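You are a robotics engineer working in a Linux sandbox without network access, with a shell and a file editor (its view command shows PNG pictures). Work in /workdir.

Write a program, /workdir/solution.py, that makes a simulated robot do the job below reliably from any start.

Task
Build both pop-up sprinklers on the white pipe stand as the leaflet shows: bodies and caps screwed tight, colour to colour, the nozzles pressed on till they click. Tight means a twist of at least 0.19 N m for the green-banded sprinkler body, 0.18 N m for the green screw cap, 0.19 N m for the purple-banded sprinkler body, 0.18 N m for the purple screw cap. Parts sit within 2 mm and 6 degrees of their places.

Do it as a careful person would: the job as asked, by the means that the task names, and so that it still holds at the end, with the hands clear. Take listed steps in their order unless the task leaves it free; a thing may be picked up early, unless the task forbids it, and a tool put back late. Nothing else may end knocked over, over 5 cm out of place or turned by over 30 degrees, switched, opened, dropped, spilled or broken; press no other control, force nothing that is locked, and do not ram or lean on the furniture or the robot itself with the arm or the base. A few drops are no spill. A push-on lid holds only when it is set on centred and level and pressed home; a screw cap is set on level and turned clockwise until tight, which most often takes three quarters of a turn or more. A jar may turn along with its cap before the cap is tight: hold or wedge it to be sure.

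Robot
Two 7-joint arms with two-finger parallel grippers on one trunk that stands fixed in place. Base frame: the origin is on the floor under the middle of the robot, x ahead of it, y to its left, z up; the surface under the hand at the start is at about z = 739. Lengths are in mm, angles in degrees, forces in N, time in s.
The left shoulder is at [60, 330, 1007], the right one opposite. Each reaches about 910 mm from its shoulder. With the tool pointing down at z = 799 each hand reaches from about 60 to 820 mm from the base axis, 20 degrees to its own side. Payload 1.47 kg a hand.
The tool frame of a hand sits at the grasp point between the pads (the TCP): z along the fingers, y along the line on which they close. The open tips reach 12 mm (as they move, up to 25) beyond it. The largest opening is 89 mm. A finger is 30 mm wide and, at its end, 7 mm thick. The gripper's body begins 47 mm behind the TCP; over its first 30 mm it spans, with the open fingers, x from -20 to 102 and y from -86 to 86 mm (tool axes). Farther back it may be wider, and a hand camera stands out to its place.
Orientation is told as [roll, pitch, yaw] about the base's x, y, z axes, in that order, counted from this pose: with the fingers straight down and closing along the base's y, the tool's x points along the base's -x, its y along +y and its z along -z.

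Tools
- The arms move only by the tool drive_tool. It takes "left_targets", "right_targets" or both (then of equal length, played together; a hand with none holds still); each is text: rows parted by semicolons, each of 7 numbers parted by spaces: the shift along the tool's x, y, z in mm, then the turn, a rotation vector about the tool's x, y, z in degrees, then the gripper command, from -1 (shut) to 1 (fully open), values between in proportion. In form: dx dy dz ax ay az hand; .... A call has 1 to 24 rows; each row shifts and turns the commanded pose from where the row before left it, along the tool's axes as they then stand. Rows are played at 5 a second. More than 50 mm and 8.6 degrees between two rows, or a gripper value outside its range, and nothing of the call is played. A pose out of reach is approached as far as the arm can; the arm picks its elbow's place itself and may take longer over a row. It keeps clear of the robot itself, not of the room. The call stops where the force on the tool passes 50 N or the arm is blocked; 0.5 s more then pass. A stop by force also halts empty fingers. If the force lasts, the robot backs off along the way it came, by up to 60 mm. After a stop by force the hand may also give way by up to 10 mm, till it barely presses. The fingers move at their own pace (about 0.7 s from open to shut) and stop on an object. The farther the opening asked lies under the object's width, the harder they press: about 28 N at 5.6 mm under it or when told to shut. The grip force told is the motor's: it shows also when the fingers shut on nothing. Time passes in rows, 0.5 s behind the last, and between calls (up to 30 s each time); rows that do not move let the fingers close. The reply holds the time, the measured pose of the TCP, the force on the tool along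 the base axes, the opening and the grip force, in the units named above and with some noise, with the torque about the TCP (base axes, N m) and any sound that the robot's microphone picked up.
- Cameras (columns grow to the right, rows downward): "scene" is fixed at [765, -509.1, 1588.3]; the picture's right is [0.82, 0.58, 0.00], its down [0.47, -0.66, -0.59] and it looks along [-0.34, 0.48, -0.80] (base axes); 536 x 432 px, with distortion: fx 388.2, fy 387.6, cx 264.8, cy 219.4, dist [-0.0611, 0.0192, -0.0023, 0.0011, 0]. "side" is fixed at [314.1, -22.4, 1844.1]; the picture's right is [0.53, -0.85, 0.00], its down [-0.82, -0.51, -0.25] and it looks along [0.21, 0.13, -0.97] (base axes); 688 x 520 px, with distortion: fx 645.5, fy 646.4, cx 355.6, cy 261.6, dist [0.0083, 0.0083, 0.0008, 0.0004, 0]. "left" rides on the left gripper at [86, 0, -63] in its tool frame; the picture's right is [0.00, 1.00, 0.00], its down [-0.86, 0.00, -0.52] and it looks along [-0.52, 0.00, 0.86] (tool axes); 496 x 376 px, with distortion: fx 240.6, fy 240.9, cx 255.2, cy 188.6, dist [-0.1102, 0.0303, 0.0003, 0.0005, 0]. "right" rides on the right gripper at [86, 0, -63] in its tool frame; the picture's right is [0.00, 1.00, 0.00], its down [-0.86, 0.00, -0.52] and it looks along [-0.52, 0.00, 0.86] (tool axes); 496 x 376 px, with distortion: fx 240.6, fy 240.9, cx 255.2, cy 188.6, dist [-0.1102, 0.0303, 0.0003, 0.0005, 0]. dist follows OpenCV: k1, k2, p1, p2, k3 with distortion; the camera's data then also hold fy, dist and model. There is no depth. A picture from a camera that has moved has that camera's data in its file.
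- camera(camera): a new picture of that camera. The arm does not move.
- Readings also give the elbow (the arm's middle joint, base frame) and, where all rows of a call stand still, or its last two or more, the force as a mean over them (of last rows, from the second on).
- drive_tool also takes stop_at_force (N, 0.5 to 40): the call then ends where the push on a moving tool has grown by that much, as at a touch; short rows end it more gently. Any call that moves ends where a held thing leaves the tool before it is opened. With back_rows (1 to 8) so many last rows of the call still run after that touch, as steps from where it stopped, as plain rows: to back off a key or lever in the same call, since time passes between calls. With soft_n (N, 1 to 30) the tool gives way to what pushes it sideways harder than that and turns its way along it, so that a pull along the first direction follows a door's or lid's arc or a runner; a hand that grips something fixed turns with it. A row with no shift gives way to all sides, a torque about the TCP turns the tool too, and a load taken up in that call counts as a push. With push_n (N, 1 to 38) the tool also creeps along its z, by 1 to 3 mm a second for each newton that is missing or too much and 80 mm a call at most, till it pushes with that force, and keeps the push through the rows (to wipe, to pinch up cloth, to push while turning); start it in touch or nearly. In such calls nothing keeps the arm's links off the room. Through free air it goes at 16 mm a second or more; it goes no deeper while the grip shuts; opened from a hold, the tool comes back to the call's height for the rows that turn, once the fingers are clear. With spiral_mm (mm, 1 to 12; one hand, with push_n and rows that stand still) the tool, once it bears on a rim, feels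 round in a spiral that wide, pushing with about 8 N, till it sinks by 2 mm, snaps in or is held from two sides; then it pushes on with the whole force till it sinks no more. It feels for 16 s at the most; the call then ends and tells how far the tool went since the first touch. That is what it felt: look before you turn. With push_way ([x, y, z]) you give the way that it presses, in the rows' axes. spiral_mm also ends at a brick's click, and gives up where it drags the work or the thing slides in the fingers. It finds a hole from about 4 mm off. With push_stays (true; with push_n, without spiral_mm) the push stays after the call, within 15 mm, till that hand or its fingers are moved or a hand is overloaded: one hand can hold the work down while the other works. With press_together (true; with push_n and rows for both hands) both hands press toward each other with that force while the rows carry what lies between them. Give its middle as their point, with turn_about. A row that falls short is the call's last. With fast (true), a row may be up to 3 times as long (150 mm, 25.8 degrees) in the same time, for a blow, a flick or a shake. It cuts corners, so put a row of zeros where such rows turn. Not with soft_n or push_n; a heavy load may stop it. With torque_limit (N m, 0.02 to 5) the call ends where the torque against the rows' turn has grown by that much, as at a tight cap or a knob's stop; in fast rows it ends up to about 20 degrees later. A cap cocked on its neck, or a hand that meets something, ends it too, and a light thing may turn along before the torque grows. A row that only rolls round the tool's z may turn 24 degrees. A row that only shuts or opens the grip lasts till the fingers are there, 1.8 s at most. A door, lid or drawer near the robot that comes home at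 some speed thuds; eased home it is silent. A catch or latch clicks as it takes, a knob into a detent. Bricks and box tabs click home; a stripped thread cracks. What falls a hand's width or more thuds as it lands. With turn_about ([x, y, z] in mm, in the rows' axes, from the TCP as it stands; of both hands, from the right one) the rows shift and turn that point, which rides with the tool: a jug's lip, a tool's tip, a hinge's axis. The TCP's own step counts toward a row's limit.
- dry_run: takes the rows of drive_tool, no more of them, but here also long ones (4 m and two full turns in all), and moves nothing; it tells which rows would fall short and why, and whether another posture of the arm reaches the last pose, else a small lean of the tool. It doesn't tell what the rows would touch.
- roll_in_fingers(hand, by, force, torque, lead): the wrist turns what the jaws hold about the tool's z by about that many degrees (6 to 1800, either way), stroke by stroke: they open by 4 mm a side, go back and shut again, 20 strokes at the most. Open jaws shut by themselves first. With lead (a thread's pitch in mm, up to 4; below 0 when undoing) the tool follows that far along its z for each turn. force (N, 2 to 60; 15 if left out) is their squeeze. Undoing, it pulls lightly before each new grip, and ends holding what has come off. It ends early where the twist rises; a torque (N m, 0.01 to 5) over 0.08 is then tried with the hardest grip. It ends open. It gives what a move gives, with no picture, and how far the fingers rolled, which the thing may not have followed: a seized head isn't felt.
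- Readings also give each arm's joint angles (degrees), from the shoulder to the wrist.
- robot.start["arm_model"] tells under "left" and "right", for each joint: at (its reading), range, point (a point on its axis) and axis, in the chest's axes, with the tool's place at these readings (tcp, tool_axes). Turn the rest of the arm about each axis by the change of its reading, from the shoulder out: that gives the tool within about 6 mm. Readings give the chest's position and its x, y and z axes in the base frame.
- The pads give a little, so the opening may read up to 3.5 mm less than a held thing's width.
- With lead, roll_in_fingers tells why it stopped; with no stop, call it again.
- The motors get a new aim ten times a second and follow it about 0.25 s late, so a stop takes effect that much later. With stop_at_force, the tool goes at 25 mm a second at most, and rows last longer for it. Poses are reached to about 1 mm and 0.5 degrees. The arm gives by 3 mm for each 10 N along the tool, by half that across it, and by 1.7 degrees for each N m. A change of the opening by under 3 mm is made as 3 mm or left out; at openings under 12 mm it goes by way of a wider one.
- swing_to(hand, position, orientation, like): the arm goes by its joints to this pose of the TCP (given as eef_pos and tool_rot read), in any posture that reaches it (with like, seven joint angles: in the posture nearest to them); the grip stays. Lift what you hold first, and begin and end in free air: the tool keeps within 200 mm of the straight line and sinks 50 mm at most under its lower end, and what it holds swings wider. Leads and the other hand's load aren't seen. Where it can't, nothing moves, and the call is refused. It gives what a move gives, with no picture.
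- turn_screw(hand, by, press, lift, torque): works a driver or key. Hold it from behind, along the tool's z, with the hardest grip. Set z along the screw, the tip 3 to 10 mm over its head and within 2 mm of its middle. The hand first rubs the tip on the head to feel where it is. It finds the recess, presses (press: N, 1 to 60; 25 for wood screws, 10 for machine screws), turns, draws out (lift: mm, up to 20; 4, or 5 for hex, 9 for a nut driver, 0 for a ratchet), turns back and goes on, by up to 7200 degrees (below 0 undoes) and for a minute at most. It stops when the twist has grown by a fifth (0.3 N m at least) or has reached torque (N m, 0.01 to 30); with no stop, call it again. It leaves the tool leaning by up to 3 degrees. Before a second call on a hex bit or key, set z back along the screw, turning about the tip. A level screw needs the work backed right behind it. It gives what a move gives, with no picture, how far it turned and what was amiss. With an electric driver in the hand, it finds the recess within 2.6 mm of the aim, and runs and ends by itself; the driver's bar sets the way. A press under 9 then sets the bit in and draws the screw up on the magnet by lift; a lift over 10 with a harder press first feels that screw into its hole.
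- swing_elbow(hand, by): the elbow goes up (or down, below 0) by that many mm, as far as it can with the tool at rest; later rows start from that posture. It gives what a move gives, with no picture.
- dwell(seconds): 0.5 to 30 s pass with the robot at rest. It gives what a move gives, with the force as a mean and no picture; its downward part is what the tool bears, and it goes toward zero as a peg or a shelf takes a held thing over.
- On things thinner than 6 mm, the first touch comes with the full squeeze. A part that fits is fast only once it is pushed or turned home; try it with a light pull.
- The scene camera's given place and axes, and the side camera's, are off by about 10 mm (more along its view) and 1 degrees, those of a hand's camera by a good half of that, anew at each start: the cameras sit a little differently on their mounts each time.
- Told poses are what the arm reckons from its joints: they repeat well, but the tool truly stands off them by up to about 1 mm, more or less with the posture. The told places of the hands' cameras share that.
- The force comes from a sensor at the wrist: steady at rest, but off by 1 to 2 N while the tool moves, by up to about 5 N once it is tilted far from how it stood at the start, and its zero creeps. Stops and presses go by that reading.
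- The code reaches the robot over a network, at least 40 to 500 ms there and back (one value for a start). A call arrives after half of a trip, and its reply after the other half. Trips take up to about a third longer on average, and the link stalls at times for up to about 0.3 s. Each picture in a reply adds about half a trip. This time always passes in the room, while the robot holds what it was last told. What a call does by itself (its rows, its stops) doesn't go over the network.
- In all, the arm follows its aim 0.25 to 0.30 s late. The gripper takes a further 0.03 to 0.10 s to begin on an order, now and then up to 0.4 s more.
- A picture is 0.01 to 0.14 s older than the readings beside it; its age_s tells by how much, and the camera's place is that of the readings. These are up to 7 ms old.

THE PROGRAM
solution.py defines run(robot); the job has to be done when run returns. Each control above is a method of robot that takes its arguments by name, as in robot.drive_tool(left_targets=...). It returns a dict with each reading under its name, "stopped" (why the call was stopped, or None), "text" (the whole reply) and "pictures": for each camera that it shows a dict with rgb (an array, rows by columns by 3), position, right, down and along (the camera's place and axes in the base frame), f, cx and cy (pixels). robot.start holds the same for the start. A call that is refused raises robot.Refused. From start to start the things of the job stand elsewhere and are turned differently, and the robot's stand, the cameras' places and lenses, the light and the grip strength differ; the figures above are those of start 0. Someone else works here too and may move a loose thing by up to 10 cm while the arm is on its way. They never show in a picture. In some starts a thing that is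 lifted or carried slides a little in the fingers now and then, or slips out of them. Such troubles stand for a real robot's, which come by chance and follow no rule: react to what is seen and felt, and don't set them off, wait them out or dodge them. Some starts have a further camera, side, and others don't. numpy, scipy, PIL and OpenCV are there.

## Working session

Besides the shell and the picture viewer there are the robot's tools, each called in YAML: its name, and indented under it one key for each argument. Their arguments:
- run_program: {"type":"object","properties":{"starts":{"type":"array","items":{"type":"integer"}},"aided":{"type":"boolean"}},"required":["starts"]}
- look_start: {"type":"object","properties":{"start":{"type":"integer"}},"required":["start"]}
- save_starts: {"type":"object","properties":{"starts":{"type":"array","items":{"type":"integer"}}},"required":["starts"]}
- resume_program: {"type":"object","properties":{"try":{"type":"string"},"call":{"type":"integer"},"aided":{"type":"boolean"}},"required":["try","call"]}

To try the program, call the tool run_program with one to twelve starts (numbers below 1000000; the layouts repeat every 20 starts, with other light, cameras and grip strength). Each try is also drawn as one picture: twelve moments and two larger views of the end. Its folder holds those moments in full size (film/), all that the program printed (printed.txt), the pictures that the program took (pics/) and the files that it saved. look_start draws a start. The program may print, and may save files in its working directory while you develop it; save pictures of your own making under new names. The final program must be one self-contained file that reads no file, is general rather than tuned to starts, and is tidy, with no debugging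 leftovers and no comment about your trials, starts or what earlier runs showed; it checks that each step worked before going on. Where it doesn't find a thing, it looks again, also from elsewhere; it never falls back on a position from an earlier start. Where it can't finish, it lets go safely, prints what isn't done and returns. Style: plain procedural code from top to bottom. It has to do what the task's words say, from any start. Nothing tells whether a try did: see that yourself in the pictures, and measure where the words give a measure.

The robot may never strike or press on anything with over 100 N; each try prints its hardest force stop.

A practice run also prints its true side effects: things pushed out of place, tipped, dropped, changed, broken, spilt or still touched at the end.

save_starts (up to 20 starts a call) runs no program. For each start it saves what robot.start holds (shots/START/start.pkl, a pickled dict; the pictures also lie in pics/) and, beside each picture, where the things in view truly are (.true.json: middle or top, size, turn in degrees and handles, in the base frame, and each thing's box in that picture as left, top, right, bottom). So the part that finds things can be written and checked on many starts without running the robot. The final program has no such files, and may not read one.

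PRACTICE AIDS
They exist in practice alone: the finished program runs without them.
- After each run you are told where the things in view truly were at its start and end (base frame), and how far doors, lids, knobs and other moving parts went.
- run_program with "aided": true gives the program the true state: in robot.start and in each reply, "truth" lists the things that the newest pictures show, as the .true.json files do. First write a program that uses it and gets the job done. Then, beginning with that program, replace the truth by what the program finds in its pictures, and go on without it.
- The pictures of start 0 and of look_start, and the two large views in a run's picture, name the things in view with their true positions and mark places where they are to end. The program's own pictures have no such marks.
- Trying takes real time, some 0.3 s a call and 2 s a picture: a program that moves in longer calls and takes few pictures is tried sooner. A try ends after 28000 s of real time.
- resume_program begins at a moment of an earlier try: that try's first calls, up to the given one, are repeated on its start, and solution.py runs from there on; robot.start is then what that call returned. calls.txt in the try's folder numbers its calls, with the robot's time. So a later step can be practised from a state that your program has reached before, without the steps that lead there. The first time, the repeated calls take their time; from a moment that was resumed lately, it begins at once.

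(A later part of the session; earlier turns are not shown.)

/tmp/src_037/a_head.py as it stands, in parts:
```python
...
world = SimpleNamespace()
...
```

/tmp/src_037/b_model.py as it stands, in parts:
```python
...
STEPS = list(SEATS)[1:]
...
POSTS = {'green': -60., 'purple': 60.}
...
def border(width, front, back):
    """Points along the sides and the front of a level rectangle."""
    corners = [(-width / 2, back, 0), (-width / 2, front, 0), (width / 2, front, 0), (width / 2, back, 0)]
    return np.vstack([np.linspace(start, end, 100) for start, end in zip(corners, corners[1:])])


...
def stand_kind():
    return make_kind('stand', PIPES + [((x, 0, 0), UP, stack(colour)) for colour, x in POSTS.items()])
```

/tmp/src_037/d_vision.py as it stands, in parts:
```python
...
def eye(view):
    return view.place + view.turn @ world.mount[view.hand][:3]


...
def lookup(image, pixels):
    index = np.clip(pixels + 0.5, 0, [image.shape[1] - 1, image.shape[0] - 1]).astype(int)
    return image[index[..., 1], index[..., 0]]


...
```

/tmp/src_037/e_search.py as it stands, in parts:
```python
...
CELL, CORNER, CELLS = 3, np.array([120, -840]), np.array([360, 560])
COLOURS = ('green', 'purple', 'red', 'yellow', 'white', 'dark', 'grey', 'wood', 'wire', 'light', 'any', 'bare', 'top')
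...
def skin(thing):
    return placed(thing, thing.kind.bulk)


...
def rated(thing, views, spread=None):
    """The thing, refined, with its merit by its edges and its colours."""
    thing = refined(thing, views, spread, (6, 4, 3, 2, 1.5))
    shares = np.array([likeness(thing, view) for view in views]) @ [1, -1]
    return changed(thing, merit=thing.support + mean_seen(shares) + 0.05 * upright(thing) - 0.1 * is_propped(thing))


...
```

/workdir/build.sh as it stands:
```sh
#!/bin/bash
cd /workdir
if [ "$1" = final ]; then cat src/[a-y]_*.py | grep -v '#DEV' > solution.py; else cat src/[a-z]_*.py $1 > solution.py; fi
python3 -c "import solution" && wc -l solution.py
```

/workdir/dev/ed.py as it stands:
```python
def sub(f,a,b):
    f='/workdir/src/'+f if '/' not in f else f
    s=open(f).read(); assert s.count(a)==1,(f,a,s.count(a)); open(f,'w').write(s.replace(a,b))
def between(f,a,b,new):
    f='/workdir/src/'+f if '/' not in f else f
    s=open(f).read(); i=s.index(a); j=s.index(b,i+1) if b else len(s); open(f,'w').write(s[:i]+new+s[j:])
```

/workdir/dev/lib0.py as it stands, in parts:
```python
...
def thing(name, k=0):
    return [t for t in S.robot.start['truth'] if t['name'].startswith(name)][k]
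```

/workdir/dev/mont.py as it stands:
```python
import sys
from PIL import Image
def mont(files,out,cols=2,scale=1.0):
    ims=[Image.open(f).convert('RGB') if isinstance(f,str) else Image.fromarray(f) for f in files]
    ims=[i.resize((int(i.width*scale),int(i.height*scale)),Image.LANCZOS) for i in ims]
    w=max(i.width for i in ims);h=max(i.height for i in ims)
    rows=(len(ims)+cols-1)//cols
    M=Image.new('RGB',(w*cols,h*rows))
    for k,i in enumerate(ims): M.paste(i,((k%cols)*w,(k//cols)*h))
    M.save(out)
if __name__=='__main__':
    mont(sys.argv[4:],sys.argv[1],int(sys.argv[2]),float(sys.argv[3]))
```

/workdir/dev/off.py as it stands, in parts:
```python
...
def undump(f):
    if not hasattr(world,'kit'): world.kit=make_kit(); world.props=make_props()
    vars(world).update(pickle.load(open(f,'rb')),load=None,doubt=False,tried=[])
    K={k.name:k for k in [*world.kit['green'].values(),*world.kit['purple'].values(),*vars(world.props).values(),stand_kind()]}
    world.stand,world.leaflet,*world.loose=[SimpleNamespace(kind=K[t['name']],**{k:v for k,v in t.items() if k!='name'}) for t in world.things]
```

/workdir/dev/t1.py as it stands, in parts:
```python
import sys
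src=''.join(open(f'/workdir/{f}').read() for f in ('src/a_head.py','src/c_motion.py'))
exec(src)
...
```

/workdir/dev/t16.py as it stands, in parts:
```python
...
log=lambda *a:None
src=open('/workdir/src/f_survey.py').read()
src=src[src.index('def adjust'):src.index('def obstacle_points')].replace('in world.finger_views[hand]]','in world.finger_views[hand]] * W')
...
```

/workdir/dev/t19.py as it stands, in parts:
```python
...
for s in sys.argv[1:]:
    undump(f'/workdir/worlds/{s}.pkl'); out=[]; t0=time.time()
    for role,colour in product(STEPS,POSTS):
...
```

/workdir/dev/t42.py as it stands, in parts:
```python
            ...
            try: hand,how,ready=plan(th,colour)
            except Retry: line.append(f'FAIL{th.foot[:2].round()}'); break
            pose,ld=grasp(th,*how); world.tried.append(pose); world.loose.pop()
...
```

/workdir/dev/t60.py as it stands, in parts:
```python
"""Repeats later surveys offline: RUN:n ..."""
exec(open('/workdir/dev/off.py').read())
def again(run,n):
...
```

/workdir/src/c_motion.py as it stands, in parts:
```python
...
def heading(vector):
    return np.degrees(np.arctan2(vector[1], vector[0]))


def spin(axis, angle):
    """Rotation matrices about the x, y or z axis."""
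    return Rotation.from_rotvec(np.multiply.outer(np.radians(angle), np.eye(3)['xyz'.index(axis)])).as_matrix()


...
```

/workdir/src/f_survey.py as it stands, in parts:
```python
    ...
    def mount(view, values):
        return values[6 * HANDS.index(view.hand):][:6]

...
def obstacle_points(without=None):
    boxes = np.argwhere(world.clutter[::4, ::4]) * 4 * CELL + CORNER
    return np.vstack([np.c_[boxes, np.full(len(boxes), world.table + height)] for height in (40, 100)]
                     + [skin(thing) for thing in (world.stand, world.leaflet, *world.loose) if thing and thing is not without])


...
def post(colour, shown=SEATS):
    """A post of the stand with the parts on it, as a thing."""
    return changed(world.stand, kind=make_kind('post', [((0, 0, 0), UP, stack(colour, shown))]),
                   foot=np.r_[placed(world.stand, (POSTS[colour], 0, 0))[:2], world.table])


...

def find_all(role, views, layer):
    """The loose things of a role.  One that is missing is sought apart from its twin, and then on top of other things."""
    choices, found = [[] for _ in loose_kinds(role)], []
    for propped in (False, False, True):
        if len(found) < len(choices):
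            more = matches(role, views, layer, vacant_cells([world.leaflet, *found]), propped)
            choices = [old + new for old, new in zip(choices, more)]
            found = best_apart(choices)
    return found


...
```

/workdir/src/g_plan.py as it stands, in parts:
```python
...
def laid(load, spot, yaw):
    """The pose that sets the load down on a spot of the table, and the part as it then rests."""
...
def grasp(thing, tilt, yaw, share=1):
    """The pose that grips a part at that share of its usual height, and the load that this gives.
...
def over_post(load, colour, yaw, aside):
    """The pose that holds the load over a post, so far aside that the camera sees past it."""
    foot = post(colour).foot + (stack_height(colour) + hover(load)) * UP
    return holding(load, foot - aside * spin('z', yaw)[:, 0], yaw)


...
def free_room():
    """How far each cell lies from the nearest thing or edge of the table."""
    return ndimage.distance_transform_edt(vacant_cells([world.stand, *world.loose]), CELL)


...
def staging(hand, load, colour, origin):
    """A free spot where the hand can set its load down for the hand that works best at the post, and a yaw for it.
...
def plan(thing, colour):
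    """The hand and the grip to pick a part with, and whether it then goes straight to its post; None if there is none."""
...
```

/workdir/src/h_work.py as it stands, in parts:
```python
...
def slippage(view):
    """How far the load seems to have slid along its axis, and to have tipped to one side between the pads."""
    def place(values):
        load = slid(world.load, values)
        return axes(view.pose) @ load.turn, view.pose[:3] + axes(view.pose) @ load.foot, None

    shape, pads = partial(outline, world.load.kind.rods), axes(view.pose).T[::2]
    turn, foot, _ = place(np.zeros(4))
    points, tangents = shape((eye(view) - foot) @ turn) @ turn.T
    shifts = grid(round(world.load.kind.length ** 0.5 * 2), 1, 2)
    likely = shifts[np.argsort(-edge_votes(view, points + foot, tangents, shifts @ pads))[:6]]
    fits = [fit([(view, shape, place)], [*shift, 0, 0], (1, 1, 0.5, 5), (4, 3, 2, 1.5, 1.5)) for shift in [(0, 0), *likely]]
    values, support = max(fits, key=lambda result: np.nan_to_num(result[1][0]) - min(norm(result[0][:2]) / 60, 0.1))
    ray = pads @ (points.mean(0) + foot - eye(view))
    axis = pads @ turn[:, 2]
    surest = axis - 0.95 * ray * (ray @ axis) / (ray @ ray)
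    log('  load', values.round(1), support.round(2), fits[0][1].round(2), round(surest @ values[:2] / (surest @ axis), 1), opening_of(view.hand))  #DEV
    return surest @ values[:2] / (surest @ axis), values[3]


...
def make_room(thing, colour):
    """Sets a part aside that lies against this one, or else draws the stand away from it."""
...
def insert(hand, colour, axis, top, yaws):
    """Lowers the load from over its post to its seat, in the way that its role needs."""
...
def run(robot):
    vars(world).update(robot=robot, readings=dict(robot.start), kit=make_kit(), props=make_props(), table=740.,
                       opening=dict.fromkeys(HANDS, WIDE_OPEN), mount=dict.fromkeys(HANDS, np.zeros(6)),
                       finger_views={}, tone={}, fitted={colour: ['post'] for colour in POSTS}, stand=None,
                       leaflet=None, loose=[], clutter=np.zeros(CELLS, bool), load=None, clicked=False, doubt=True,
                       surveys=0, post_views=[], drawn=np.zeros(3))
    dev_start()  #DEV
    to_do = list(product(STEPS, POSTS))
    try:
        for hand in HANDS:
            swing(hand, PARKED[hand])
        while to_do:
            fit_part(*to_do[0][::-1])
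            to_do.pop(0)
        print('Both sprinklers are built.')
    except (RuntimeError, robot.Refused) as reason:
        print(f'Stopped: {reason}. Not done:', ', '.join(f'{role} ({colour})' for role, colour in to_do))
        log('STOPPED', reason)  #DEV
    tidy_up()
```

```bash
cd /workdir && cat > dev/t61.py <<'E'
# random fallen parts, rolled till they touch something: can they be fetched?
exec(open('/workdir/dev/off.py').read())
log=lambda *a:None
rng=np.random.default_rng(int(sys.argv[1]))
class Go(Exception): pass
def grip(*a): raise Go
real_draw=draw_stand
def draw_stand(s):
    try: real_draw(s)
    except Go: world.stand.foot=world.stand.foot+s; world.drawn=world.drawn+s; line.append(f'DRAW{norm(s):.0f}')
    except Retry: line.append('NOGRIP')
def pick(t,hand,how,ready):
    pose,ld=grasp(t,*how); world.loose=[o for o in world.loose if o is not t]
    world.loose.append(laid(ld,*staging(hand,ld,colour,t.foot))[1]); line.append('MOVE'+t.kind.role)
set_down=lambda c:None
for s in sys.argv[2:]:
    out=[]; t0=time.time()
    for role,ri in (('body',1),('stem',1),('spring',1),('seal',2),('cap',1),('cap',2),('filter',1),('nozzle',1),('nozzle',2)):
        undump(f'/workdir/worlds/{s}.pkl'); done=STEPS[:STEPS.index(role)]; colour=rng.choice(list(POSTS)); world.drawn=np.zeros(3)
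        world.fitted={c:['post']+done for c in POSTS}; world.stand.kind=stand_kind(); k=world.kit[colour][role]
        world.loose=[t for t in world.loose if t.kind.role not in done and t.kind is not k]
        O=KDTree(obstacle_points()); free=free_room()
        while True:
            spot=post(colour).foot[:2]+rng.normal(0,150,2); rest=k.rests[ri]
            th=SimpleNamespace(kind=k,rest=rest,foot=np.r_[spot,world.table+rest[0]],turn=spin('z',rng.uniform(0,360))@spin('y',rest[1]))
            if lookup(free.T,(skin(th)[:,:2]-CORNER)/CELL).min()<=0: continue
            for i in range(100):
                if O.query(skin(th))[0].min()<6: break
                th.foot+=2*th.turn[:,1]
            if i<99: break
        by=min([world.stand,world.leaflet,*world.loose],key=lambda o:KDTree(skin(o)).query(skin(th))[0].min())
        line=[f'{role}{ri}@{by.kind.role}']; world.loose.append(th)
        for n in range(8):
            c=plan(th,colour)
            if not c:
                m=len(line); make_room(th,colour)
                if len(line)==m or line[-1]=='NOGRIP': line.append(f'FAIL{th.foot[:2].round()}'); break
                continue
            hand,how,ready=c
            pose,ld=grasp(th,*how); world.tried.append(pose); world.loose=[o for o in world.loose if o is not th]
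            line.append('.')
            if ready: break
            p,th=laid(ld,*staging(hand,ld,colour,th.foot)); world.loose.append(th)
        else: line.append('LOOP')
        if len(set(line[1:]))>1 or line[-1]!='.': out.append('>'.join(line))
    print(s,round(time.time()-t0),*out,flush=True)
E
export OMP_NUM_THREADS=1; (timeout 560 python3 dev/t61.py 1 21 22 23 24 25 26 32 33 > /tmp/o1 2>&1 & timeout 560 python3 dev/t61.py 2 36 37 47 48 49 55 70 71 > /tmp/o2 2>&1; wait); cat /tmp/o1 /tmp/o2 | cut -c1-400
```

```text
21 57 seal2@stand>DRAW50>.>.>. nozzle1@stand>DRAW50>.>.
22 54 stem1@stem>MOVEstem>.>. seal2@stand>DRAW50>.>.>. nozzle1@stand>DRAW58>.>. nozzle2@stand>DRAW45>.>.>.
23 43 spring1@leaflet>FAIL[ 772. -196.] seal2@stand>DRAW63>.>.>. cap1@stand>DRAW50>.>.>. filter1@stand>DRAW50>. nozzle1@stand>DRAW61>.>.>. nozzle2@stand>DRAW51>.>.>.
24 45 seal2@stand>DRAW67>.>.>. cap1@filter>FAIL[ 832. -355.] nozzle1@stand>DRAW67>.>.
25 41 body1@stand>DRAW50>.>. cap1@stand>DRAW58>.>. filter1@stand>DRAW45>. nozzle1@stand>DRAW72>.>. nozzle2@stand>DRAW50>.>.>.
26 58 spring1@stand>DRAW51>.>. seal2@stand>DRAW50>.>.>. cap1@stand>DRAW50>.>. nozzle1@holder>FAIL[341. 409.]
32 58 body1@stand>DRAW51>.>. seal2@stand>DRAW50>.>.>. cap1@stand>DRAW50>.>.>. filter1@holder>FAIL[ 518. -238.] nozzle1@stand>DRAW50>.>.
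33 55 cap1@leaflet>FAIL[721. 185.]
36 26 body1@stand>DRAW85>.>. cap1@stand>DRAW51>.>.>. filter1@leaflet>FAIL[653. 237.] nozzle1@stand>DRAW61>.>.
37 55 stem1@leaflet>FAIL[ 831. -269.] cap1@stand>DRAW50>.>. filter1@stand>DRAW72>FAIL[656. -35.] nozzle1@stand>DRAW50>FAIL[ 643. -171.] nozzle2@stand>DRAW64>.>.>.
47 44 seal2@leaflet>DRAW22>FAIL[695. -89.] cap1@stand>DRAW71>.>.>. filter1@stand>DRAW50>. nozzle1@leaflet>FAIL[ 674. -181.]
48 47 nozzle1@leaflet>FAIL[689.  51.] nozzle2@stand>DRAW50>.>.>.
49 50 stem1@leaflet>FAIL[735. 136.] cap1@stand>DRAW50>.>.>. filter1@stand>DRAW51>. nozzle1@stand>DRAW50>.>. nozzle2@stand>DRAW50>.>.>.
55 40 cap1@leaflet>FAIL[787. -97.] nozzle1@stand>DRAW51>.>.>. nozzle2@stand>DRAW64>.>.>.
70 42 stem1@leaflet>FAIL[788. 246.] filter1@stand>DRAW51>. nozzle1@stand>DRAW50>.>. nozzle2@stand>DRAW54>.>.>.
71 47 seal2@stand>DRAW72>.>.>. cap1@stand>DRAW50>.>. filter1@stand>DRAW50>. nozzle1@stand>DRAW57>.>.>.
```

```bash
cd /workdir && ./build.sh final && awk 'length>120 {print FILENAME": "length": "$0}' solution.py | cut -c1-160; python3 - <<'E'
import ast,collections
t=ast.parse(open('solution.py').read())
loads=collections.Counter(n.id for n in ast.walk(t) if isinstance(n,ast.Name) and isinstance(n.ctx,ast.Load))
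for n in t.body:
    names=[n.name] if isinstance(n,(ast.FunctionDef,ast.ClassDef)) else [a.asname or a.name for a in n.names] if isinstance(n,(ast.Import,ast.ImportFrom)) else [x.id for x in ast.walk(n) if isinstance(x,ast.Name) and isinstance(x.ctx,ast.Store)]
    for x in names:
        if not loads[x]: print('unused',x)
    if isinstance(n,ast.FunctionDef):
        st={x.id for x in ast.walk(n) if isinstance(x,ast.Name) and isinstance(x.ctx,ast.Store)}|{a.arg for a in n.args.args}
        ld={x.id for x in ast.walk(n) if isinstance(x,ast.Name) and isinstance(x.ctx,ast.Load)}
        if st-ld-{'_'}: print('unused local',n.name,st-ld-{'_'})
import builtins,solution
allst={x.id for x in ast.walk(t) if isinstance(x,ast.Name) and isinstance(x.ctx,ast.Store)}|{a.arg for a in ast.walk(t) if isinstance(a,ast.arg)}|{f.name for f in ast.walk(t) if isinstance(f,ast.FunctionDef)}
print('undefined',[x for x in loads if x not in allst and not hasattr(builtins,x) and not hasattr(solution,x)])
print([n for n,c in collections.Counter(f.name for f in t.body if isinstance(f,ast.FunctionDef)).items() if c>1])
E
grep -n "#" solution.py | cut -c1-140; grep -n -B3 "^# -----" solution.py | grep -v "^--" | awk 'NR%4!=0' | cut -c1-60 | head -30
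```

```text
1791 solution.py
solution.py: 123:     on_top, off_top = (np.vstack([border(1400 - 2 * way * gap, way * gap, 750) for gap in (4, 15, 40)]) for way in (1, -1))
solution.py: 121:         table=make_kind('table', sheets=[(on_top, 'top')], around=off_top, unlike='top', yaws=np.arange(-115, -65, 0.5)),
solution.py: 122:     joints = np.c_[heading(sign * upper[:, :2, 2].T), q2, heading(sign * upper[:, 2, :2].T * [[-1], [1]]), q4, q5, q6, q7]
solution.py: 121:         profile += cv2.remap(view.image, line.astype(np.float32), None, cv2.INTER_CUBIC, borderMode=cv2.BORDER_REPLICATE)
solution.py: 125:             change = np.linalg.solve(trust @ slopes + np.diag(spread ** -2), trust @ misses + (start - values) / spread ** 2)
solution.py: 123:     """The best matches for a kind of thing in one of its ways to rest; they differ in yaw or, if it is round, in place."""
solution.py: 127:         scores = sum(weight / 250 * cells.take(seeds + step, mode='clip') for cells, step, weight in zip(maps, steps, weights))
solution.py: 126:     away = cv2.distanceTransform(np.uint8(labels == 255), cv2.DIST_L2, 3) * norm(patches[0][0][0] - eye(view)) / view.focal[0]
solution.py: 123:         return spin('z', yaw) @ thing.turn, np.r_[thing.foot[:2] + [x, y], values[12] + thing.rest[0]], mount(view, values)
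solution.py: 123:     sightings = 6 * [(*finger_sighting(view)[:2], partial(fingers, view)) for view in sum(world.finger_views.values(), [])]
solution.py: 127:                      + [skin(thing) for thing in (world.stand, world.leaflet, *world.loose) if thing and thing is not without])
solution.py: 132:     picks = [[thing for thing in things if thing and thing.merit > 0.8] for things in product(*[some + [None] for some in choices])]
solution.py: 128:     return max((things for things in picks if len(things) < 2 or KDTree(skin(things[0])).query(skin(things[1]))[0].mean() > 12),
solution.py: 122:     """The loose things of a role.  One that is missing is sought apart from its twin, and then on top of other things."""
solution.py: 121:     world.clutter = ndimage.maximum_filter(ndimage.minimum_filter((layer(0)[COLOURS.index('bare')] < 100) & top, 20), 34)
solution.py: 123:             return min(found, key=lambda thing: norm(thing.foot - post(colour).foot) - norm(thing.foot - world.stand.foot))
solution.py: 121:     """A polar pose at the least height that leaves room round the hand and its load, and how far the load could fall."""
solution.py: 122:     """The hand and the grip to pick a part with, and whether it then goes straight to its post; None if there is none."""
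solution.py: 124:     seen = max(sum(rivals, [rated(thing, views)]), key=lambda match: match.merit + match.turn[:, 2] @ thing.turn[:, 2] / 40)
solution.py: 124:     fits = [fit([(view, shape, place)], [*shift, 0, 0], (1, 1, 0.5, 5), (4, 3, 2, 1.5, 1.5)) for shift in [(0, 0), *likely]]
unused local slippage {'support'}
undefined ['reason']
[]
35:# ---------------------------------------------------------------- the kit
37:# The parts of a sprinkler in the leaflet's order, and how high over the table their feet come to sit.
44:# Every part is a stack of tubes: (outer radius, bore radius, from, to, colour).
70:# The stand as rods (foot, axis, tubes) about the middle between its posts.
86:# Edges of a finger that its camera sees, from the pad's face and the tip: start, end, sample count.
90:# A camera's mount, found from these sharp edges, is corrected by this for the rounding of the real ones.
186:# ---------------------------------------------------------------- reach and clearance
388:# ---------------------------------------------------------------- moving
533:# ---------------------------------------------------------------- cameras and outlines
726:# ---------------------------------------------------------------- finding things by colour
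728:# How freely a fit may shift a thing along x, y and z and turn it about them.
908:# ---------------------------------------------------------------- keeping track of the table
910:# Where the left hand looks from, as x, y, yaw and tilt; the right one mirrors it.
1131:# ---------------------------------------------------------------- choosing grips
1343:# ---------------------------------------------------------------- picking up and setting down
1491:# ---------------------------------------------------------------- fitting
32-    """Things are not as expected, so the step has to beg
33-
34-
183-def stand_kind():
184-    return make_kind('stand', PIPES + [((x, 0, 0), UP, s
185-
385-    return max(options, key=lambda option: option[0])[1]
386-
387-
530-    if not arrived(hand, goal) or wound_up(hand):
531-        travel(hand, goal)
532-
723-    return mount + ROUNDED_EDGES, support.mean()
724-
725-
905-    return max((rated(guess, views) for guess in [thing,
906-
907-
1128-    return views
1129-
1130-
1340-    return best[1]
1341-
1342-
1488-        draw_stand(shift)
1489-
1490-
```

```bash
cd /workdir && python3 - <<'E'
exec(open('dev/ed.py').read())
sub('b_model.py','''    on_top, off_top = (np.vstack([border(1400 - 2 * way * gap, way * gap, 750) for gap in (4, 15, 40)]) for way in (1, -1))''',
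'''    on_top, off_top = (np.vstack([border(1400 - 2 * way * gap, way * gap, 750) for gap in (4, 15, 40)])
                       for way in (1, -1))''')
sub('b_model.py',''' around=off_top, unlike='top', yaws=np.arange(-115, -65, 0.5)),''',''' around=off_top, unlike='top',
                        yaws=np.arange(-115, -65, 0.5)),''')
sub('c_motion.py','''    joints = np.c_[heading(sign * upper[:, :2, 2].T), q2, heading(sign * upper[:, 2, :2].T * [[-1], [1]]), q4, q5, q6, q7]''',
'''    q1, q3 = heading(sign * upper[:, :2, 2].T), heading(sign * upper[:, 2, :2].T * [[-1], [1]])
    joints = np.c_[q1, q2, q3, q4, q5, q6, q7]''')
sub('d_vision.py','''cv2.remap(view.image, line.astype(np.float32), None,''','''cv2.remap(view.image, np.float32(line), None,''')
sub('d_vision.py','''            change = np.linalg.solve(trust @ slopes + np.diag(spread ** -2), trust @ misses + (start - values) / spread ** 2)''',
'''            change = np.linalg.solve(trust @ slopes + np.diag(spread ** -2),
                                     trust @ misses + (start - values) / spread ** 2)''')
sub('e_search.py','''"""The best matches for a kind of thing in one of its ways to rest; they differ in yaw or, if it is round, in place."""''','''"""The best matches for a kind of thing in one of its rests; they differ in yaw or, if it is round, in place."""''')
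sub('e_search.py','''mode='clip') for cells, step, weight in zip(maps, steps, weights))''','''mode='clip')
                     for cells, step, weight in zip(maps, steps, weights))''')
sub('e_search.py','''    away = cv2.distanceTransform(np.uint8(labels == 255), cv2.DIST_L2, 3) * norm(patches[0][0][0] - eye(view)) / view.focal[0]''',
'''    pixel_size = norm(patches[0][0][0] - eye(view)) / view.focal[0]
    away = cv2.distanceTransform(np.uint8(labels == 255), cv2.DIST_L2, 3) * pixel_size''')
sub('f_survey.py','''        return spin('z', yaw) @ thing.turn, np.r_[thing.foot[:2] + [x, y], values[12] + thing.rest[0]], mount(view, values)''',
'''        foot = np.r_[thing.foot[:2] + [x, y], values[12] + thing.rest[0]]
        return spin('z', yaw) @ thing.turn, foot, mount(view, values)''')
sub('f_survey.py','''partial(fingers, view)) for view in sum(world.finger_views.values(), [])]''','''partial(fingers, view))
                     for view in sum(world.finger_views.values(), [])]''')
sub('f_survey.py','''    return np.vstack([np.c_[boxes, np.full(len(boxes), world.table + height)] for height in (40, 100)]
                     + [skin(thing) for thing in (world.stand, world.leaflet, *world.loose) if thing and thing is not without])''',
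'''    things = [thing for thing in (world.stand, world.leaflet, *world.loose) if thing and thing is not without]
    return np.vstack([np.c_[boxes, np.full(len(boxes), world.table + height)] for height in (40, 100)]
                     + [skin(thing) for thing in things])''')
between('f_survey.py','''    picks = [[thing''','''

def find_all''','''    def apart(things):
        return len(things) < 2 or KDTree(skin(things[0])).query(skin(things[1]))[0].mean() > 12

    picks = [[thing for thing in things if thing and thing.merit > 0.8]
             for things in product(*[some + [None] for some in choices])]
    return max(filter(apart, picks), key=lambda things: sum(thing.merit for thing in things))
''')
sub('f_survey.py','''One that is missing is sought apart from its twin, and then on top of other things.''','''One that is missing is sought apart from its twin, then on top of other things.''')
sub('f_survey.py','''    world.clutter = ndimage.maximum_filter(ndimage.minimum_filter((layer(0)[COLOURS.index('bare')] < 100) & top, 20), 34)''',
'''    covered = (layer(0)[COLOURS.index('bare')] < 100) & top
    world.clutter = ndimage.maximum_filter(ndimage.minimum_filter(covered, 20), 34)''')
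sub('f_survey.py','''            return min(found, key=lambda thing: norm(thing.foot - post(colour).foot) - norm(thing.foot - world.stand.foot))''',
'''            foot = post(colour).foot
            return min(found, key=lambda thing: norm(thing.foot - foot) - norm(thing.foot - world.stand.foot))''')
sub('g_plan.py','''"""A polar pose at the least height that leaves room round the hand and its load, and how far the load could fall."""''','''"""A polar pose at the least height that leaves room round hand and load, and how far the load could fall."""''')
sub('g_plan.py','''"""The hand and the grip to pick a part with, and whether it then goes straight to its post; None if there is none."""''','''"""The hand and the grip to pick a part with, if there is any, and whether it then goes straight to its post."""''')
sub('h_work.py','''    seen = max(sum(rivals, [rated(thing, views)]), key=lambda''','''    seen = max(sum(rivals, [rated(thing, views)]),
               key=lambda''')
sub('h_work.py','''(4, 3, 2, 1.5, 1.5)) for shift in [(0, 0), *likely]]''','''(4, 3, 2, 1.5, 1.5))
            for shift in [(0, 0), *likely]]''')
sub('h_work.py','''    values, support = max(fits, key=lambda result: np.nan''','''    values, _ = max(fits, key=lambda result: np.nan''')
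sub('h_work.py','''values.round(1), support.round(2), fits''','''values.round(1), _.round(2), fits''')
sub('h_work.py','''except (RuntimeError, robot.Refused) as reason:''','''except (RuntimeError, ValueError, robot.Refused) as reason:''')
for f in ('c_motion.py','d_vision.py'):
    s=open('src/'+f).read(); open('src/'+f,'w').write('\n\n'+s.lstrip('\n'))
E
./build.sh final && awk 'length>120' solution.py | wc -l; sed -n '/^def fetch/,$p' solution.py
```

```text
1809 solution.py
0
def fetch(colour, role, may_clear):
    """Picks up the part of that role; if it is hemmed in, room may be made round it for the next attempt."""
    thing = find(world.kit[colour][role], colour)
    choice = plan(thing, colour)
    if not choice:
        world.doubt = True
        if may_clear:
            make_room(thing, colour)
        raise Retry(f'no hand could get at the {thing.kind.name}')
    hand, how, ready = choice
    if ready:
        world.post_views = inspect_post(hand, colour, how[1])
    pick(thing, hand, how, ready)


def fit_part(colour, role):
    """Fetches a part and fits it, by way of a free spot on the table where it first needs another grip."""
    world.tried = []
    for attempt in range(25):
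        try:
            world.clicked = False
            if world.doubt:
                survey()
            if role in world.fitted[colour]:
                confirm(colour, role)
                return
            if not world.load:
                fetch(colour, role, attempt > 0)
            if world.load.ready:
                deliver(colour)
            else:
                set_down(colour)
        except Retry as reason:
            print(f'Trying again: {reason}.')
    raise RuntimeError(f'the {role} of the {colour} sprinkler could not be fitted')


def tidy_up():
    """Leaves a part that is still held on its post or on the table, puts the stand back and takes both hands aside."""
    with suppress(Retry, RuntimeError):
        if world.load and not any(norm((carried().foot - post(colour).foot)[:2]) < 20
                                  and carried().foot[2] < world.table + stack_height(colour) - 3 for colour in POSTS):
            set_down('green')
    with suppress(Retry):
        if world.load:
            hand, lowest = world.load.hand, skin(carried())[:, 2].min()
            move(hand, shifted(hand_pose(hand), (world.table - lowest) * UP), 5, stop_at_force=3)
            let_go(hand, skin(carried())[:, 2].max())
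    for _ in range(3):
        with suppress(Retry):
            if norm(world.drawn) > 15:
                survey()
                draw_stand(-world.drawn)
    for hand in HANDS:
        with suppress(Retry):
            park(hand)


def run(robot):
    vars(world).update(robot=robot, readings=dict(robot.start), kit=make_kit(), props=make_props(), table=740.,
                       opening=dict.fromkeys(HANDS, WIDE_OPEN), mount=dict.fromkeys(HANDS, np.zeros(6)),
                       finger_views={}, tone={}, fitted={colour: ['post'] for colour in POSTS}, stand=None,
                       leaflet=None, loose=[], clutter=np.zeros(CELLS, bool), load=None, clicked=False, doubt=True,
                       surveys=0, post_views=[], drawn=np.zeros(3))
    to_do = list(product(STEPS, POSTS))
    try:
        for hand in HANDS:
            swing(hand, PARKED[hand])
        while to_do:
            fit_part(*to_do[0][::-1])
            to_do.pop(0)
        print('Both sprinklers are built.')
    except (RuntimeError, ValueError, robot.Refused) as reason:
        print(f'Stopped: {reason}. Not done:', ', '.join(f'{role} ({colour})' for role, colour in to_do))
    tidy_up()
```

run_program:
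  starts: [126,127,128,129,130,131,132]

```text
start 126: the program ran to its end; ended at 2963 s after 1807 calls; force stops 0; side effects: none; picture: runs/040_start126/film.png
truly, at the start (base frame, mm): white pipe stand middle [475.0, 192.0, 762.0], turned -178.0 degrees; short riser stem middle [263.0, 313.0, 785.0], turned -148.0 degrees; short riser spring middle [292.0, 135.0, 765.0], turned 39.0 degrees; wiper seal middle [365.0, 486.0, 743.0], turned -60.0 degrees; nozzle filter middle [381.0, 450.0, 747.0], turned -62.0 degrees; tall riser stem middle [432.0, -265.0, 803.0], turned -76.0 degrees; tall riser spring middle [549.0, -314.0, 795.0], turned -117.0 degrees; wiper seal middle [384.0, -393.0, 743.0], turned 74.0 degrees; nozzle filter middle [348.0, -288.0, 747.0], turned -107.0 degrees; green-banded sprinkler body middle [438.0, 471.0, 754.0], turned -25.0 degrees; green screw cap middle [444.0, 368.0, 745.0], turned 103.0 degrees; yellow spray nozzle middle [241.0, 433.0, 744.0], turned 69.0 degrees; purple-banded sprinkler body middle [477.0, -189.0, 754.0], turned 176.0 degrees; purple screw cap middle [441.0, -60.0, 745.0], turned -42.0 degrees; red spray nozzle middle [355.0, -23.0, 744.0], turned -132.0 degrees; wooden parts holder middle [563.0, -287.0, 755.0], turned -117.0 degrees
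truly, at the end (base frame, mm): white pipe stand middle [471.0, 192.0, 762.0], turned -179.0 degrees; short riser stem middle [530.0, 208.0, 843.0], turned 125.0 degrees; short riser spring middle [530.0, 208.0, 827.0], turned 48.0 degrees; wiper seal middle [410.0, 206.0, 900.0], turned 172.0 degrees; tall riser stem middle [410.0, 207.0, 861.0], turned -32.0 degrees; tall riser spring middle [410.0, 207.0, 845.0], turned -85.0 degrees; wiper seal middle [530.0, 208.0, 865.0], turned 133.0 degrees; nozzle filter middle [530.0, 207.0, 884.0], turned -24.0 degrees; green-banded sprinkler body middle [531.0, 208.0, 820.0], turned 62.0 degrees; green screw cap middle [531.0, 208.0, 862.0], turned -144.0 degrees; yellow spray nozzle middle [530.0, 208.0, 895.0], turned 23.0 degrees; purple-banded sprinkler body middle [411.0, 206.0, 838.0], turned 23.0 degrees; purple screw cap middle [411.0, 206.0, 897.0], turned 125.0 degrees; red spray nozzle middle [410.0, 207.0, 930.0], turned -94.0 degrees
Trying again: the purple body has left the fingers.
Trying again: the tall stem has to be gripped anew.
Both sprinklers are built.

start 127: the program ran to its end; ended at 2613 s after 1621 calls; force stops 0; side effects: none; picture: runs/040_start127/film.png
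truly, at the start (base frame, mm): white pipe stand middle [560.0, 5.0, 775.0], turned -92.0 degrees; short riser stem middle [569.0, 241.0, 798.0], turned -13.0 degrees; short riser spring middle [616.0, 391.0, 779.0], turned 72.0 degrees; wiper seal middle [462.0, 191.0, 756.0], turned -12.0 degrees; nozzle filter middle [484.0, 476.0, 760.0], turned 168.0 degrees; tall riser stem middle [435.0, -389.0, 816.0], turned 38.0 degrees; tall riser spring middle [276.0, -344.0, 808.0], turned -93.0 degrees; wiper seal middle [363.0, -290.0, 756.0], turned -123.0 degrees; nozzle filter middle [368.0, -393.0, 760.0], turned -80.0 degrees; green-banded sprinkler body middle [479.0, 368.0, 767.0], turned 107.0 degrees; green screw cap middle [400.0, 80.0, 758.0], turned 75.0 degrees; yellow spray nozzle middle [463.0, 279.0, 757.0], turned -158.0 degrees; purple-banded sprinkler body middle [318.0, -215.0, 767.0], turned 170.0 degrees; purple screw cap middle [530.0, -290.0, 758.0], turned 6.0 degrees; red spray nozzle middle [355.0, -58.0, 757.0], turned 8.0 degrees; wooden parts holder middle [278.0, -314.0, 768.0], turned -93.0 degrees
truly, at the end (base frame, mm): white pipe stand middle [558.0, 3.0, 775.0], turned -92.0 degrees; short riser stem middle [545.0, 64.0, 856.0], turned -36.0 degrees; short riser spring middle [545.0, 64.0, 841.0], turned 40.0 degrees; wiper seal middle [545.0, 64.0, 878.0], turned -19.0 degrees; nozzle filter middle [546.0, 63.0, 897.0], turned 114.0 degrees; tall riser stem middle [540.0, -56.0, 874.0], turned 76.0 degrees; tall riser spring middle [541.0, -57.0, 858.0], turned -71.0 degrees; wiper seal middle [540.0, -56.0, 913.0], turned -97.0 degrees; nozzle filter middle [540.0, -56.0, 932.0], turned -39.0 degrees; green-banded sprinkler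 body middle [545.0, 64.0, 833.0], turned -12.0 degrees; green screw cap middle [545.0, 64.0, 875.0], turned -168.0 degrees; yellow spray nozzle middle [545.0, 64.0, 908.0], turned -176.0 degrees; purple-banded sprinkler body middle [540.0, -56.0, 851.0], turned 94.0 degrees; purple screw cap middle [540.0, -56.0, 910.0], turned 172.0 degrees; red spray nozzle middle [540.0, -56.0, 943.0], turned 24.0 degrees; wooden parts holder middle [380.0, 386.0, 768.0], turned -94.0 degrees
Both sprinklers are built.

start 128: the program ran to its end; ended at 3148 s after 1712 calls; force stops 0; side effects: none; picture: runs/040_start128/film.png
truly, at the start (base frame, mm): white pipe stand middle [458.0, 99.0, 773.0], turned -90.0 degrees; short riser stem middle [642.0, 138.0, 796.0], turned 82.0 degrees; short riser spring middle [400.0, 344.0, 776.0], turned -143.0 degrees; wiper seal middle [278.0, 324.0, 753.0], turned 5.0 degrees; nozzle filter middle [333.0, 196.0, 757.0], turned -118.0 degrees; tall riser stem middle [278.0, 104.0, 813.0], turned -175.0 degrees; tall riser spring middle [379.0, -273.0, 806.0], turned -95.0 degrees; wiper seal middle [509.0, -137.0, 753.0], turned -145.0 degrees; nozzle filter middle [282.0, -376.0, 757.0], turned -114.0 degrees; green-banded sprinkler body middle [478.0, 477.0, 765.0], turned 172.0 degrees; green screw cap middle [463.0, 395.0, 755.0], turned 130.0 degrees; yellow spray nozzle middle [277.0, 151.0, 755.0], turned -170.0 degrees; purple-banded sprinkler body middle [560.0, -325.0, 765.0], turned -83.0 degrees; purple screw cap middle [424.0, -87.0, 755.0], turned -111.0 degrees; red spray nozzle middle [324.0, 91.0, 755.0], turned -26.0 degrees; wooden parts holder middle [323.0, 427.0, 765.0], turned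 -89.0 degrees
truly, at the end (base frame, mm): white pipe stand middle [461.0, 98.0, 773.0], turned -91.0 degrees; short riser stem middle [447.0, 157.0, 854.0], turned 75.0 degrees; short riser spring middle [446.0, 157.0, 838.0], turned -179.0 degrees; wiper seal middle [447.0, 157.0, 875.0], turned -27.0 degrees; nozzle filter middle [447.0, 158.0, 894.0], turned -112.0 degrees; tall riser stem middle [445.0, 38.0, 871.0], turned 152.0 degrees; tall riser spring middle [445.0, 39.0, 856.0], turned -68.0 degrees; wiper seal middle [445.0, 39.0, 910.0], turned -135.0 degrees; nozzle filter middle [445.0, 38.0, 929.0], turned 28.0 degrees; green-banded sprinkler body middle [447.0, 158.0, 831.0], turned -26.0 degrees; green screw cap middle [447.0, 158.0, 872.0], turned -113.0 degrees; yellow spray nozzle middle [447.0, 157.0, 905.0], turned -179.0 degrees; purple-banded sprinkler body middle [445.0, 38.0, 848.0], turned 73.0 degrees; purple screw cap middle [445.0, 38.0, 907.0], turned 28.0 degrees; red spray nozzle middle [444.0, 38.0, 940.0], turned -47.0 degrees; wooden parts holder middle [323.0, 427.0, 765.0], turned -89.0 degrees
Trying again: the filter has left the fingers.
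Both sprinklers are built.

start 129: the program ran to its end; ended at 2538 s after 1734 calls; force stops 0; side effects: none; picture: runs/040_start129/film.png
truly, at the start (base frame, mm): white pipe stand middle [553.0, 222.0, 774.0], turned -81.0 degrees; short riser stem middle [411.0, 402.0, 797.0], turned -17.0 degrees; short riser spring middle [282.0, 417.0, 777.0], turned 149.0 degrees; wiper seal middle [494.0, 420.0, 755.0], turned -147.0 degrees; nozzle filter middle [318.0, 258.0, 759.0], turned 71.0 degrees; tall riser stem middle [611.0, 30.0, 815.0], turned -178.0 degrees; tall riser spring middle [482.0, -223.0, 807.0], turned -70.0 degrees; wiper seal middle [655.0, -32.0, 755.0], turned -170.0 degrees; nozzle filter middle [640.0, -62.0, 759.0], turned -178.0 degrees; green-banded sprinkler body middle [513.0, 554.0, 766.0], turned 49.0 degrees; green screw cap middle [391.0, 255.0, 757.0], turned 33.0 degrees; yellow spray nozzle middle [420.0, 497.0, 756.0], turned 30.0 degrees; purple-banded sprinkler body middle [649.0, -150.0, 766.0], turned 79.0 degrees; purple screw cap middle [761.0, -18.0, 757.0], turned 112.0 degrees; red spray nozzle middle [704.0, 161.0, 756.0], turned 5.0 degrees; wooden parts holder middle [343.0, 537.0, 767.0], turned -78.0 degrees
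truly, at the end (base frame, mm): white pipe stand middle [552.0, 217.0, 774.0], turned -83.0 degrees; short riser stem middle [530.0, 275.0, 855.0], turned -42.0 degrees; short riser spring middle [529.0, 274.0, 839.0], turned 121.0 degrees; wiper seal middle [530.0, 275.0, 877.0], turned -173.0 degrees; nozzle filter middle [529.0, 275.0, 896.0], turned 86.0 degrees; tall riser stem middle [543.0, 156.0, 873.0], turned -174.0 degrees; tall riser spring middle [543.0, 156.0, 857.0], turned -42.0 degrees; wiper seal middle [543.0, 156.0, 912.0], turned -91.0 degrees; nozzle filter middle [543.0, 156.0, 931.0], turned -163.0 degrees; green-banded sprinkler body middle [530.0, 275.0, 832.0], turned -156.0 degrees; green screw cap middle [530.0, 275.0, 874.0], turned 180.0 degrees; yellow spray nozzle middle [529.0, 275.0, 906.0], turned -5.0 degrees; purple-banded sprinkler body middle [544.0, 156.0, 850.0], turned -130.0 degrees; purple screw cap middle [544.0, 156.0, 909.0], turned -82.0 degrees; red spray nozzle middle [543.0, 156.0, 942.0], turned 26.0 degrees; wooden parts holder middle [343.0, 537.0, 767.0], turned -78.0 degrees
Trying again: the purple body is not under the hand.
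Trying again: the purple body is not where it was.
Both sprinklers are built.

start 130: the program ran to its end; ended at 2921 s after 1737 calls; force stops 0; side effects: none; picture: runs/040_start130/film.png
truly, at the start (base frame, mm): white pipe stand middle [576.0, 135.0, 763.0], turned -84.0 degrees; short riser stem middle [625.0, 370.0, 786.0], turned -155.0 degrees; short riser spring middle [680.0, 420.0, 766.0], turned -175.0 degrees; wiper seal middle [410.0, 186.0, 744.0], turned -172.0 degrees; nozzle filter middle [516.0, 557.0, 748.0], turned 52.0 degrees; tall riser stem middle [658.0, -186.0, 804.0], turned 138.0 degrees; tall riser spring middle [457.0, -311.0, 796.0], turned -112.0 degrees; wiper seal middle [713.0, -30.0, 744.0], turned 54.0 degrees; nozzle filter middle [754.0, -116.0, 748.0], turned -154.0 degrees; green-banded sprinkler body middle [489.0, 405.0, 755.0], turned -99.0 degrees; green screw cap middle [427.0, -2.0, 746.0], turned -72.0 degrees; yellow spray nozzle middle [451.0, 145.0, 745.0], turned -179.0 degrees; purple-banded sprinkler body middle [719.0, 122.0, 755.0], turned -101.0 degrees; purple screw cap middle [594.0, -259.0, 746.0], turned -114.0 degrees; red spray nozzle middle [427.0, 301.0, 745.0], turned 70.0 degrees; wooden parts holder middle [468.0, -283.0, 756.0], turned -112.0 degrees
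truly, at the end (base frame, mm): white pipe stand middle [573.0, 131.0, 763.0], turned -84.0 degrees; short riser stem middle [552.0, 189.0, 844.0], turned 176.0 degrees; short riser spring middle [551.0, 190.0, 828.0], turned 154.0 degrees; wiper seal middle [553.0, 189.0, 866.0], turned -166.0 degrees; nozzle filter middle [553.0, 189.0, 885.0], turned -62.0 degrees; tall riser stem middle [565.0, 69.0, 862.0], turned 157.0 degrees; tall riser spring middle [564.0, 69.0, 846.0], turned -80.0 degrees; wiper seal middle [566.0, 69.0, 901.0], turned 61.0 degrees; nozzle filter middle [565.0, 69.0, 920.0], turned -119.0 degrees; green-banded sprinkler body middle [552.0, 189.0, 821.0], turned -115.0 degrees; green screw cap middle [552.0, 189.0, 863.0], turned 93.0 degrees; yellow spray nozzle middle [552.0, 189.0, 896.0], turned 175.0 degrees; purple-banded sprinkler body middle [565.0, 69.0, 839.0], turned -178.0 degrees; purple screw cap middle [565.0, 69.0, 898.0], turned 39.0 degrees; red spray nozzle middle [565.0, 69.0, 930.0], turned 44.0 degrees; wooden parts holder middle [403.0, 478.0, 756.0], turned -84.0 degrees
Trying again: the filter is not under the hand.
Trying again: the filter is not where it was.
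Both sprinklers are built.

start 131: the program ran to its end; ended at 2552 s after 1595 calls; force stops 0; side effects: none; picture: runs/040_start131/film.png
truly, at the start (base frame, mm): white pipe stand middle [415.0, 214.0, 774.0], turned 108.0 degrees; short riser stem middle [604.0, 191.0, 797.0], turned -14.0 degrees; short riser spring middle [468.0, 548.0, 777.0], turned 105.0 degrees; wiper seal middle [644.0, 333.0, 754.0], turned -42.0 degrees; nozzle filter middle [307.0, 362.0, 758.0], turned 110.0 degrees; tall riser stem middle [393.0, -24.0, 814.0], turned 121.0 degrees; tall riser spring middle [569.0, -104.0, 807.0], turned -53.0 degrees; wiper seal middle [718.0, 71.0, 754.0], turned -53.0 degrees; nozzle filter middle [667.0, -68.0, 758.0], turned -123.0 degrees; green-banded sprinkler body middle [577.0, 499.0, 766.0], turned -85.0 degrees; green screw cap middle [468.0, 471.0, 756.0], turned -72.0 degrees; yellow spray nozzle middle [612.0, 140.0, 756.0], turned -109.0 degrees; purple-banded sprinkler body middle [700.0, -246.0, 766.0], turned 22.0 degrees; purple screw cap middle [552.0, -272.0, 756.0], turned -80.0 degrees; red spray nozzle middle [547.0, -206.0, 756.0], turned -174.0 degrees; wooden parts holder middle [551.0, -80.0, 766.0], turned -53.0 degrees
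truly, at the end (base frame, mm): white pipe stand middle [409.0, 213.0, 774.0], turned 108.0 degrees; short riser stem middle [442.0, 160.0, 855.0], turned -36.0 degrees; short riser spring middle [441.0, 160.0, 839.0], turned 37.0 degrees; wiper seal middle [405.0, 275.0, 912.0], turned -60.0 degrees; nozzle filter middle [406.0, 274.0, 931.0], turned 102.0 degrees; tall riser stem middle [406.0, 275.0, 873.0], turned 156.0 degrees; tall riser spring middle [407.0, 275.0, 857.0], turned -26.0 degrees; wiper seal middle [442.0, 161.0, 877.0], turned -67.0 degrees; nozzle filter middle [443.0, 161.0, 896.0], turned -91.0 degrees; green-banded sprinkler body middle [442.0, 161.0, 832.0], turned 157.0 degrees; green screw cap middle [442.0, 161.0, 874.0], turned 16.0 degrees; yellow spray nozzle middle [442.0, 160.0, 906.0], turned -108.0 degrees; purple-banded sprinkler body middle [405.0, 275.0, 850.0], turned 101.0 degrees; purple screw cap middle [405.0, 275.0, 909.0], turned 120.0 degrees; red spray nozzle middle [405.0, 275.0, 941.0], turned -127.0 degrees; wooden parts holder middle [328.0, 491.0, 766.0], turned -78.0 degrees
Both sprinklers are built.

start 132: the program ran to its end; ended at 2728 s after 1698 calls; force stops 0; side effects: none; picture: runs/040_start132/film.png
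truly, at the start (base frame, mm): white pipe stand middle [590.0, 82.0, 769.0], turned -52.0 degrees; short riser stem middle [400.0, 323.0, 792.0], turned 122.0 degrees; short riser spring middle [314.0, 260.0, 772.0], turned -11.0 degrees; wiper seal middle [547.0, 491.0, 750.0], turned 94.0 degrees; nozzle filter middle [518.0, 305.0, 754.0], turned -167.0 degrees; tall riser stem middle [568.0, -254.0, 810.0], turned -48.0 degrees; tall riser spring middle [507.0, -294.0, 802.0], turned -79.0 degrees; wiper seal middle [518.0, -143.0, 750.0], turned -44.0 degrees; nozzle filter middle [571.0, -206.0, 754.0], turned -112.0 degrees; green-banded sprinkler body middle [472.0, 370.0, 761.0], turned -164.0 degrees; green screw cap middle [469.0, 444.0, 752.0], turned -57.0 degrees; yellow spray nozzle middle [372.0, 133.0, 751.0], turned 98.0 degrees; purple-banded sprinkler body middle [843.0, -194.0, 761.0], turned -126.0 degrees; purple screw cap middle [389.0, -205.0, 752.0], turned 180.0 degrees; red spray nozzle middle [831.0, -95.0, 751.0], turned 44.0 degrees; wooden parts holder middle [501.0, -265.0, 762.0], turned -79.0 degrees
truly, at the end (base frame, mm): white pipe stand middle [585.0, 79.0, 769.0], turned -52.0 degrees; short riser stem middle [536.0, 117.0, 850.0], turned 79.0 degrees; short riser spring middle [535.0, 116.0, 834.0], turned -31.0 degrees; wiper seal middle [536.0, 117.0, 872.0], turned 49.0 degrees; nozzle filter middle [537.0, 116.0, 891.0], turned 169.0 degrees; tall riser stem middle [609.0, 22.0, 868.0], turned -33.0 degrees; tall riser spring middle [609.0, 22.0, 852.0], turned 99.0 degrees; wiper seal middle [610.0, 22.0, 907.0], turned -34.0 degrees; nozzle filter middle [610.0, 22.0, 926.0], turned -95.0 degrees; green-banded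 sprinkler body middle [536.0, 117.0, 827.0], turned 11.0 degrees; green screw cap middle [536.0, 117.0, 869.0], turned 47.0 degrees; yellow spray nozzle middle [536.0, 117.0, 901.0], turned 80.0 degrees; purple-banded sprinkler body middle [610.0, 22.0, 845.0], turned 57.0 degrees; purple screw cap middle [610.0, 22.0, 904.0], turned -23.0 degrees; red spray nozzle middle [609.0, 22.0, 937.0], turned -29.0 degrees; wooden parts holder middle [375.0, 427.0, 762.0], turned -81.0 degrees
Both sprinklers are built.
```

```bash
cd /workdir && ls runs/040_start126/pics | grep png | tail -24 | tr '\n' ' '; cat > /tmp/a.py <<'E'
import glob,cv2,sys
sys.path.insert(0,'dev')
from mont import mont
F=sorted(glob.glob('runs/040_start126/pics/*.png'),key=lambda f:int(f.split('/')[-1].split('_')[0]))
mont([cv2.imread(F[i])[...,::-1].copy() for i in (-20,-19,-9,-8,-3,-1)],'v/a.png',3,1.1)
E
python3 /tmp/a.py
```

```text
750_left.png 753_left.png 756_left.png 760_left.png 766_left.png 772_left.png 828_left.png 831_left.png 835_left.png 838_left.png 841_left.png 845_left.png 849_left.png 862_left.png 871_left.png 912_left.png 915_left.png 921_right.png 925_right.png 928_right.png 931_right.png 935_right.png 946_right.png 955_right.png 
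```

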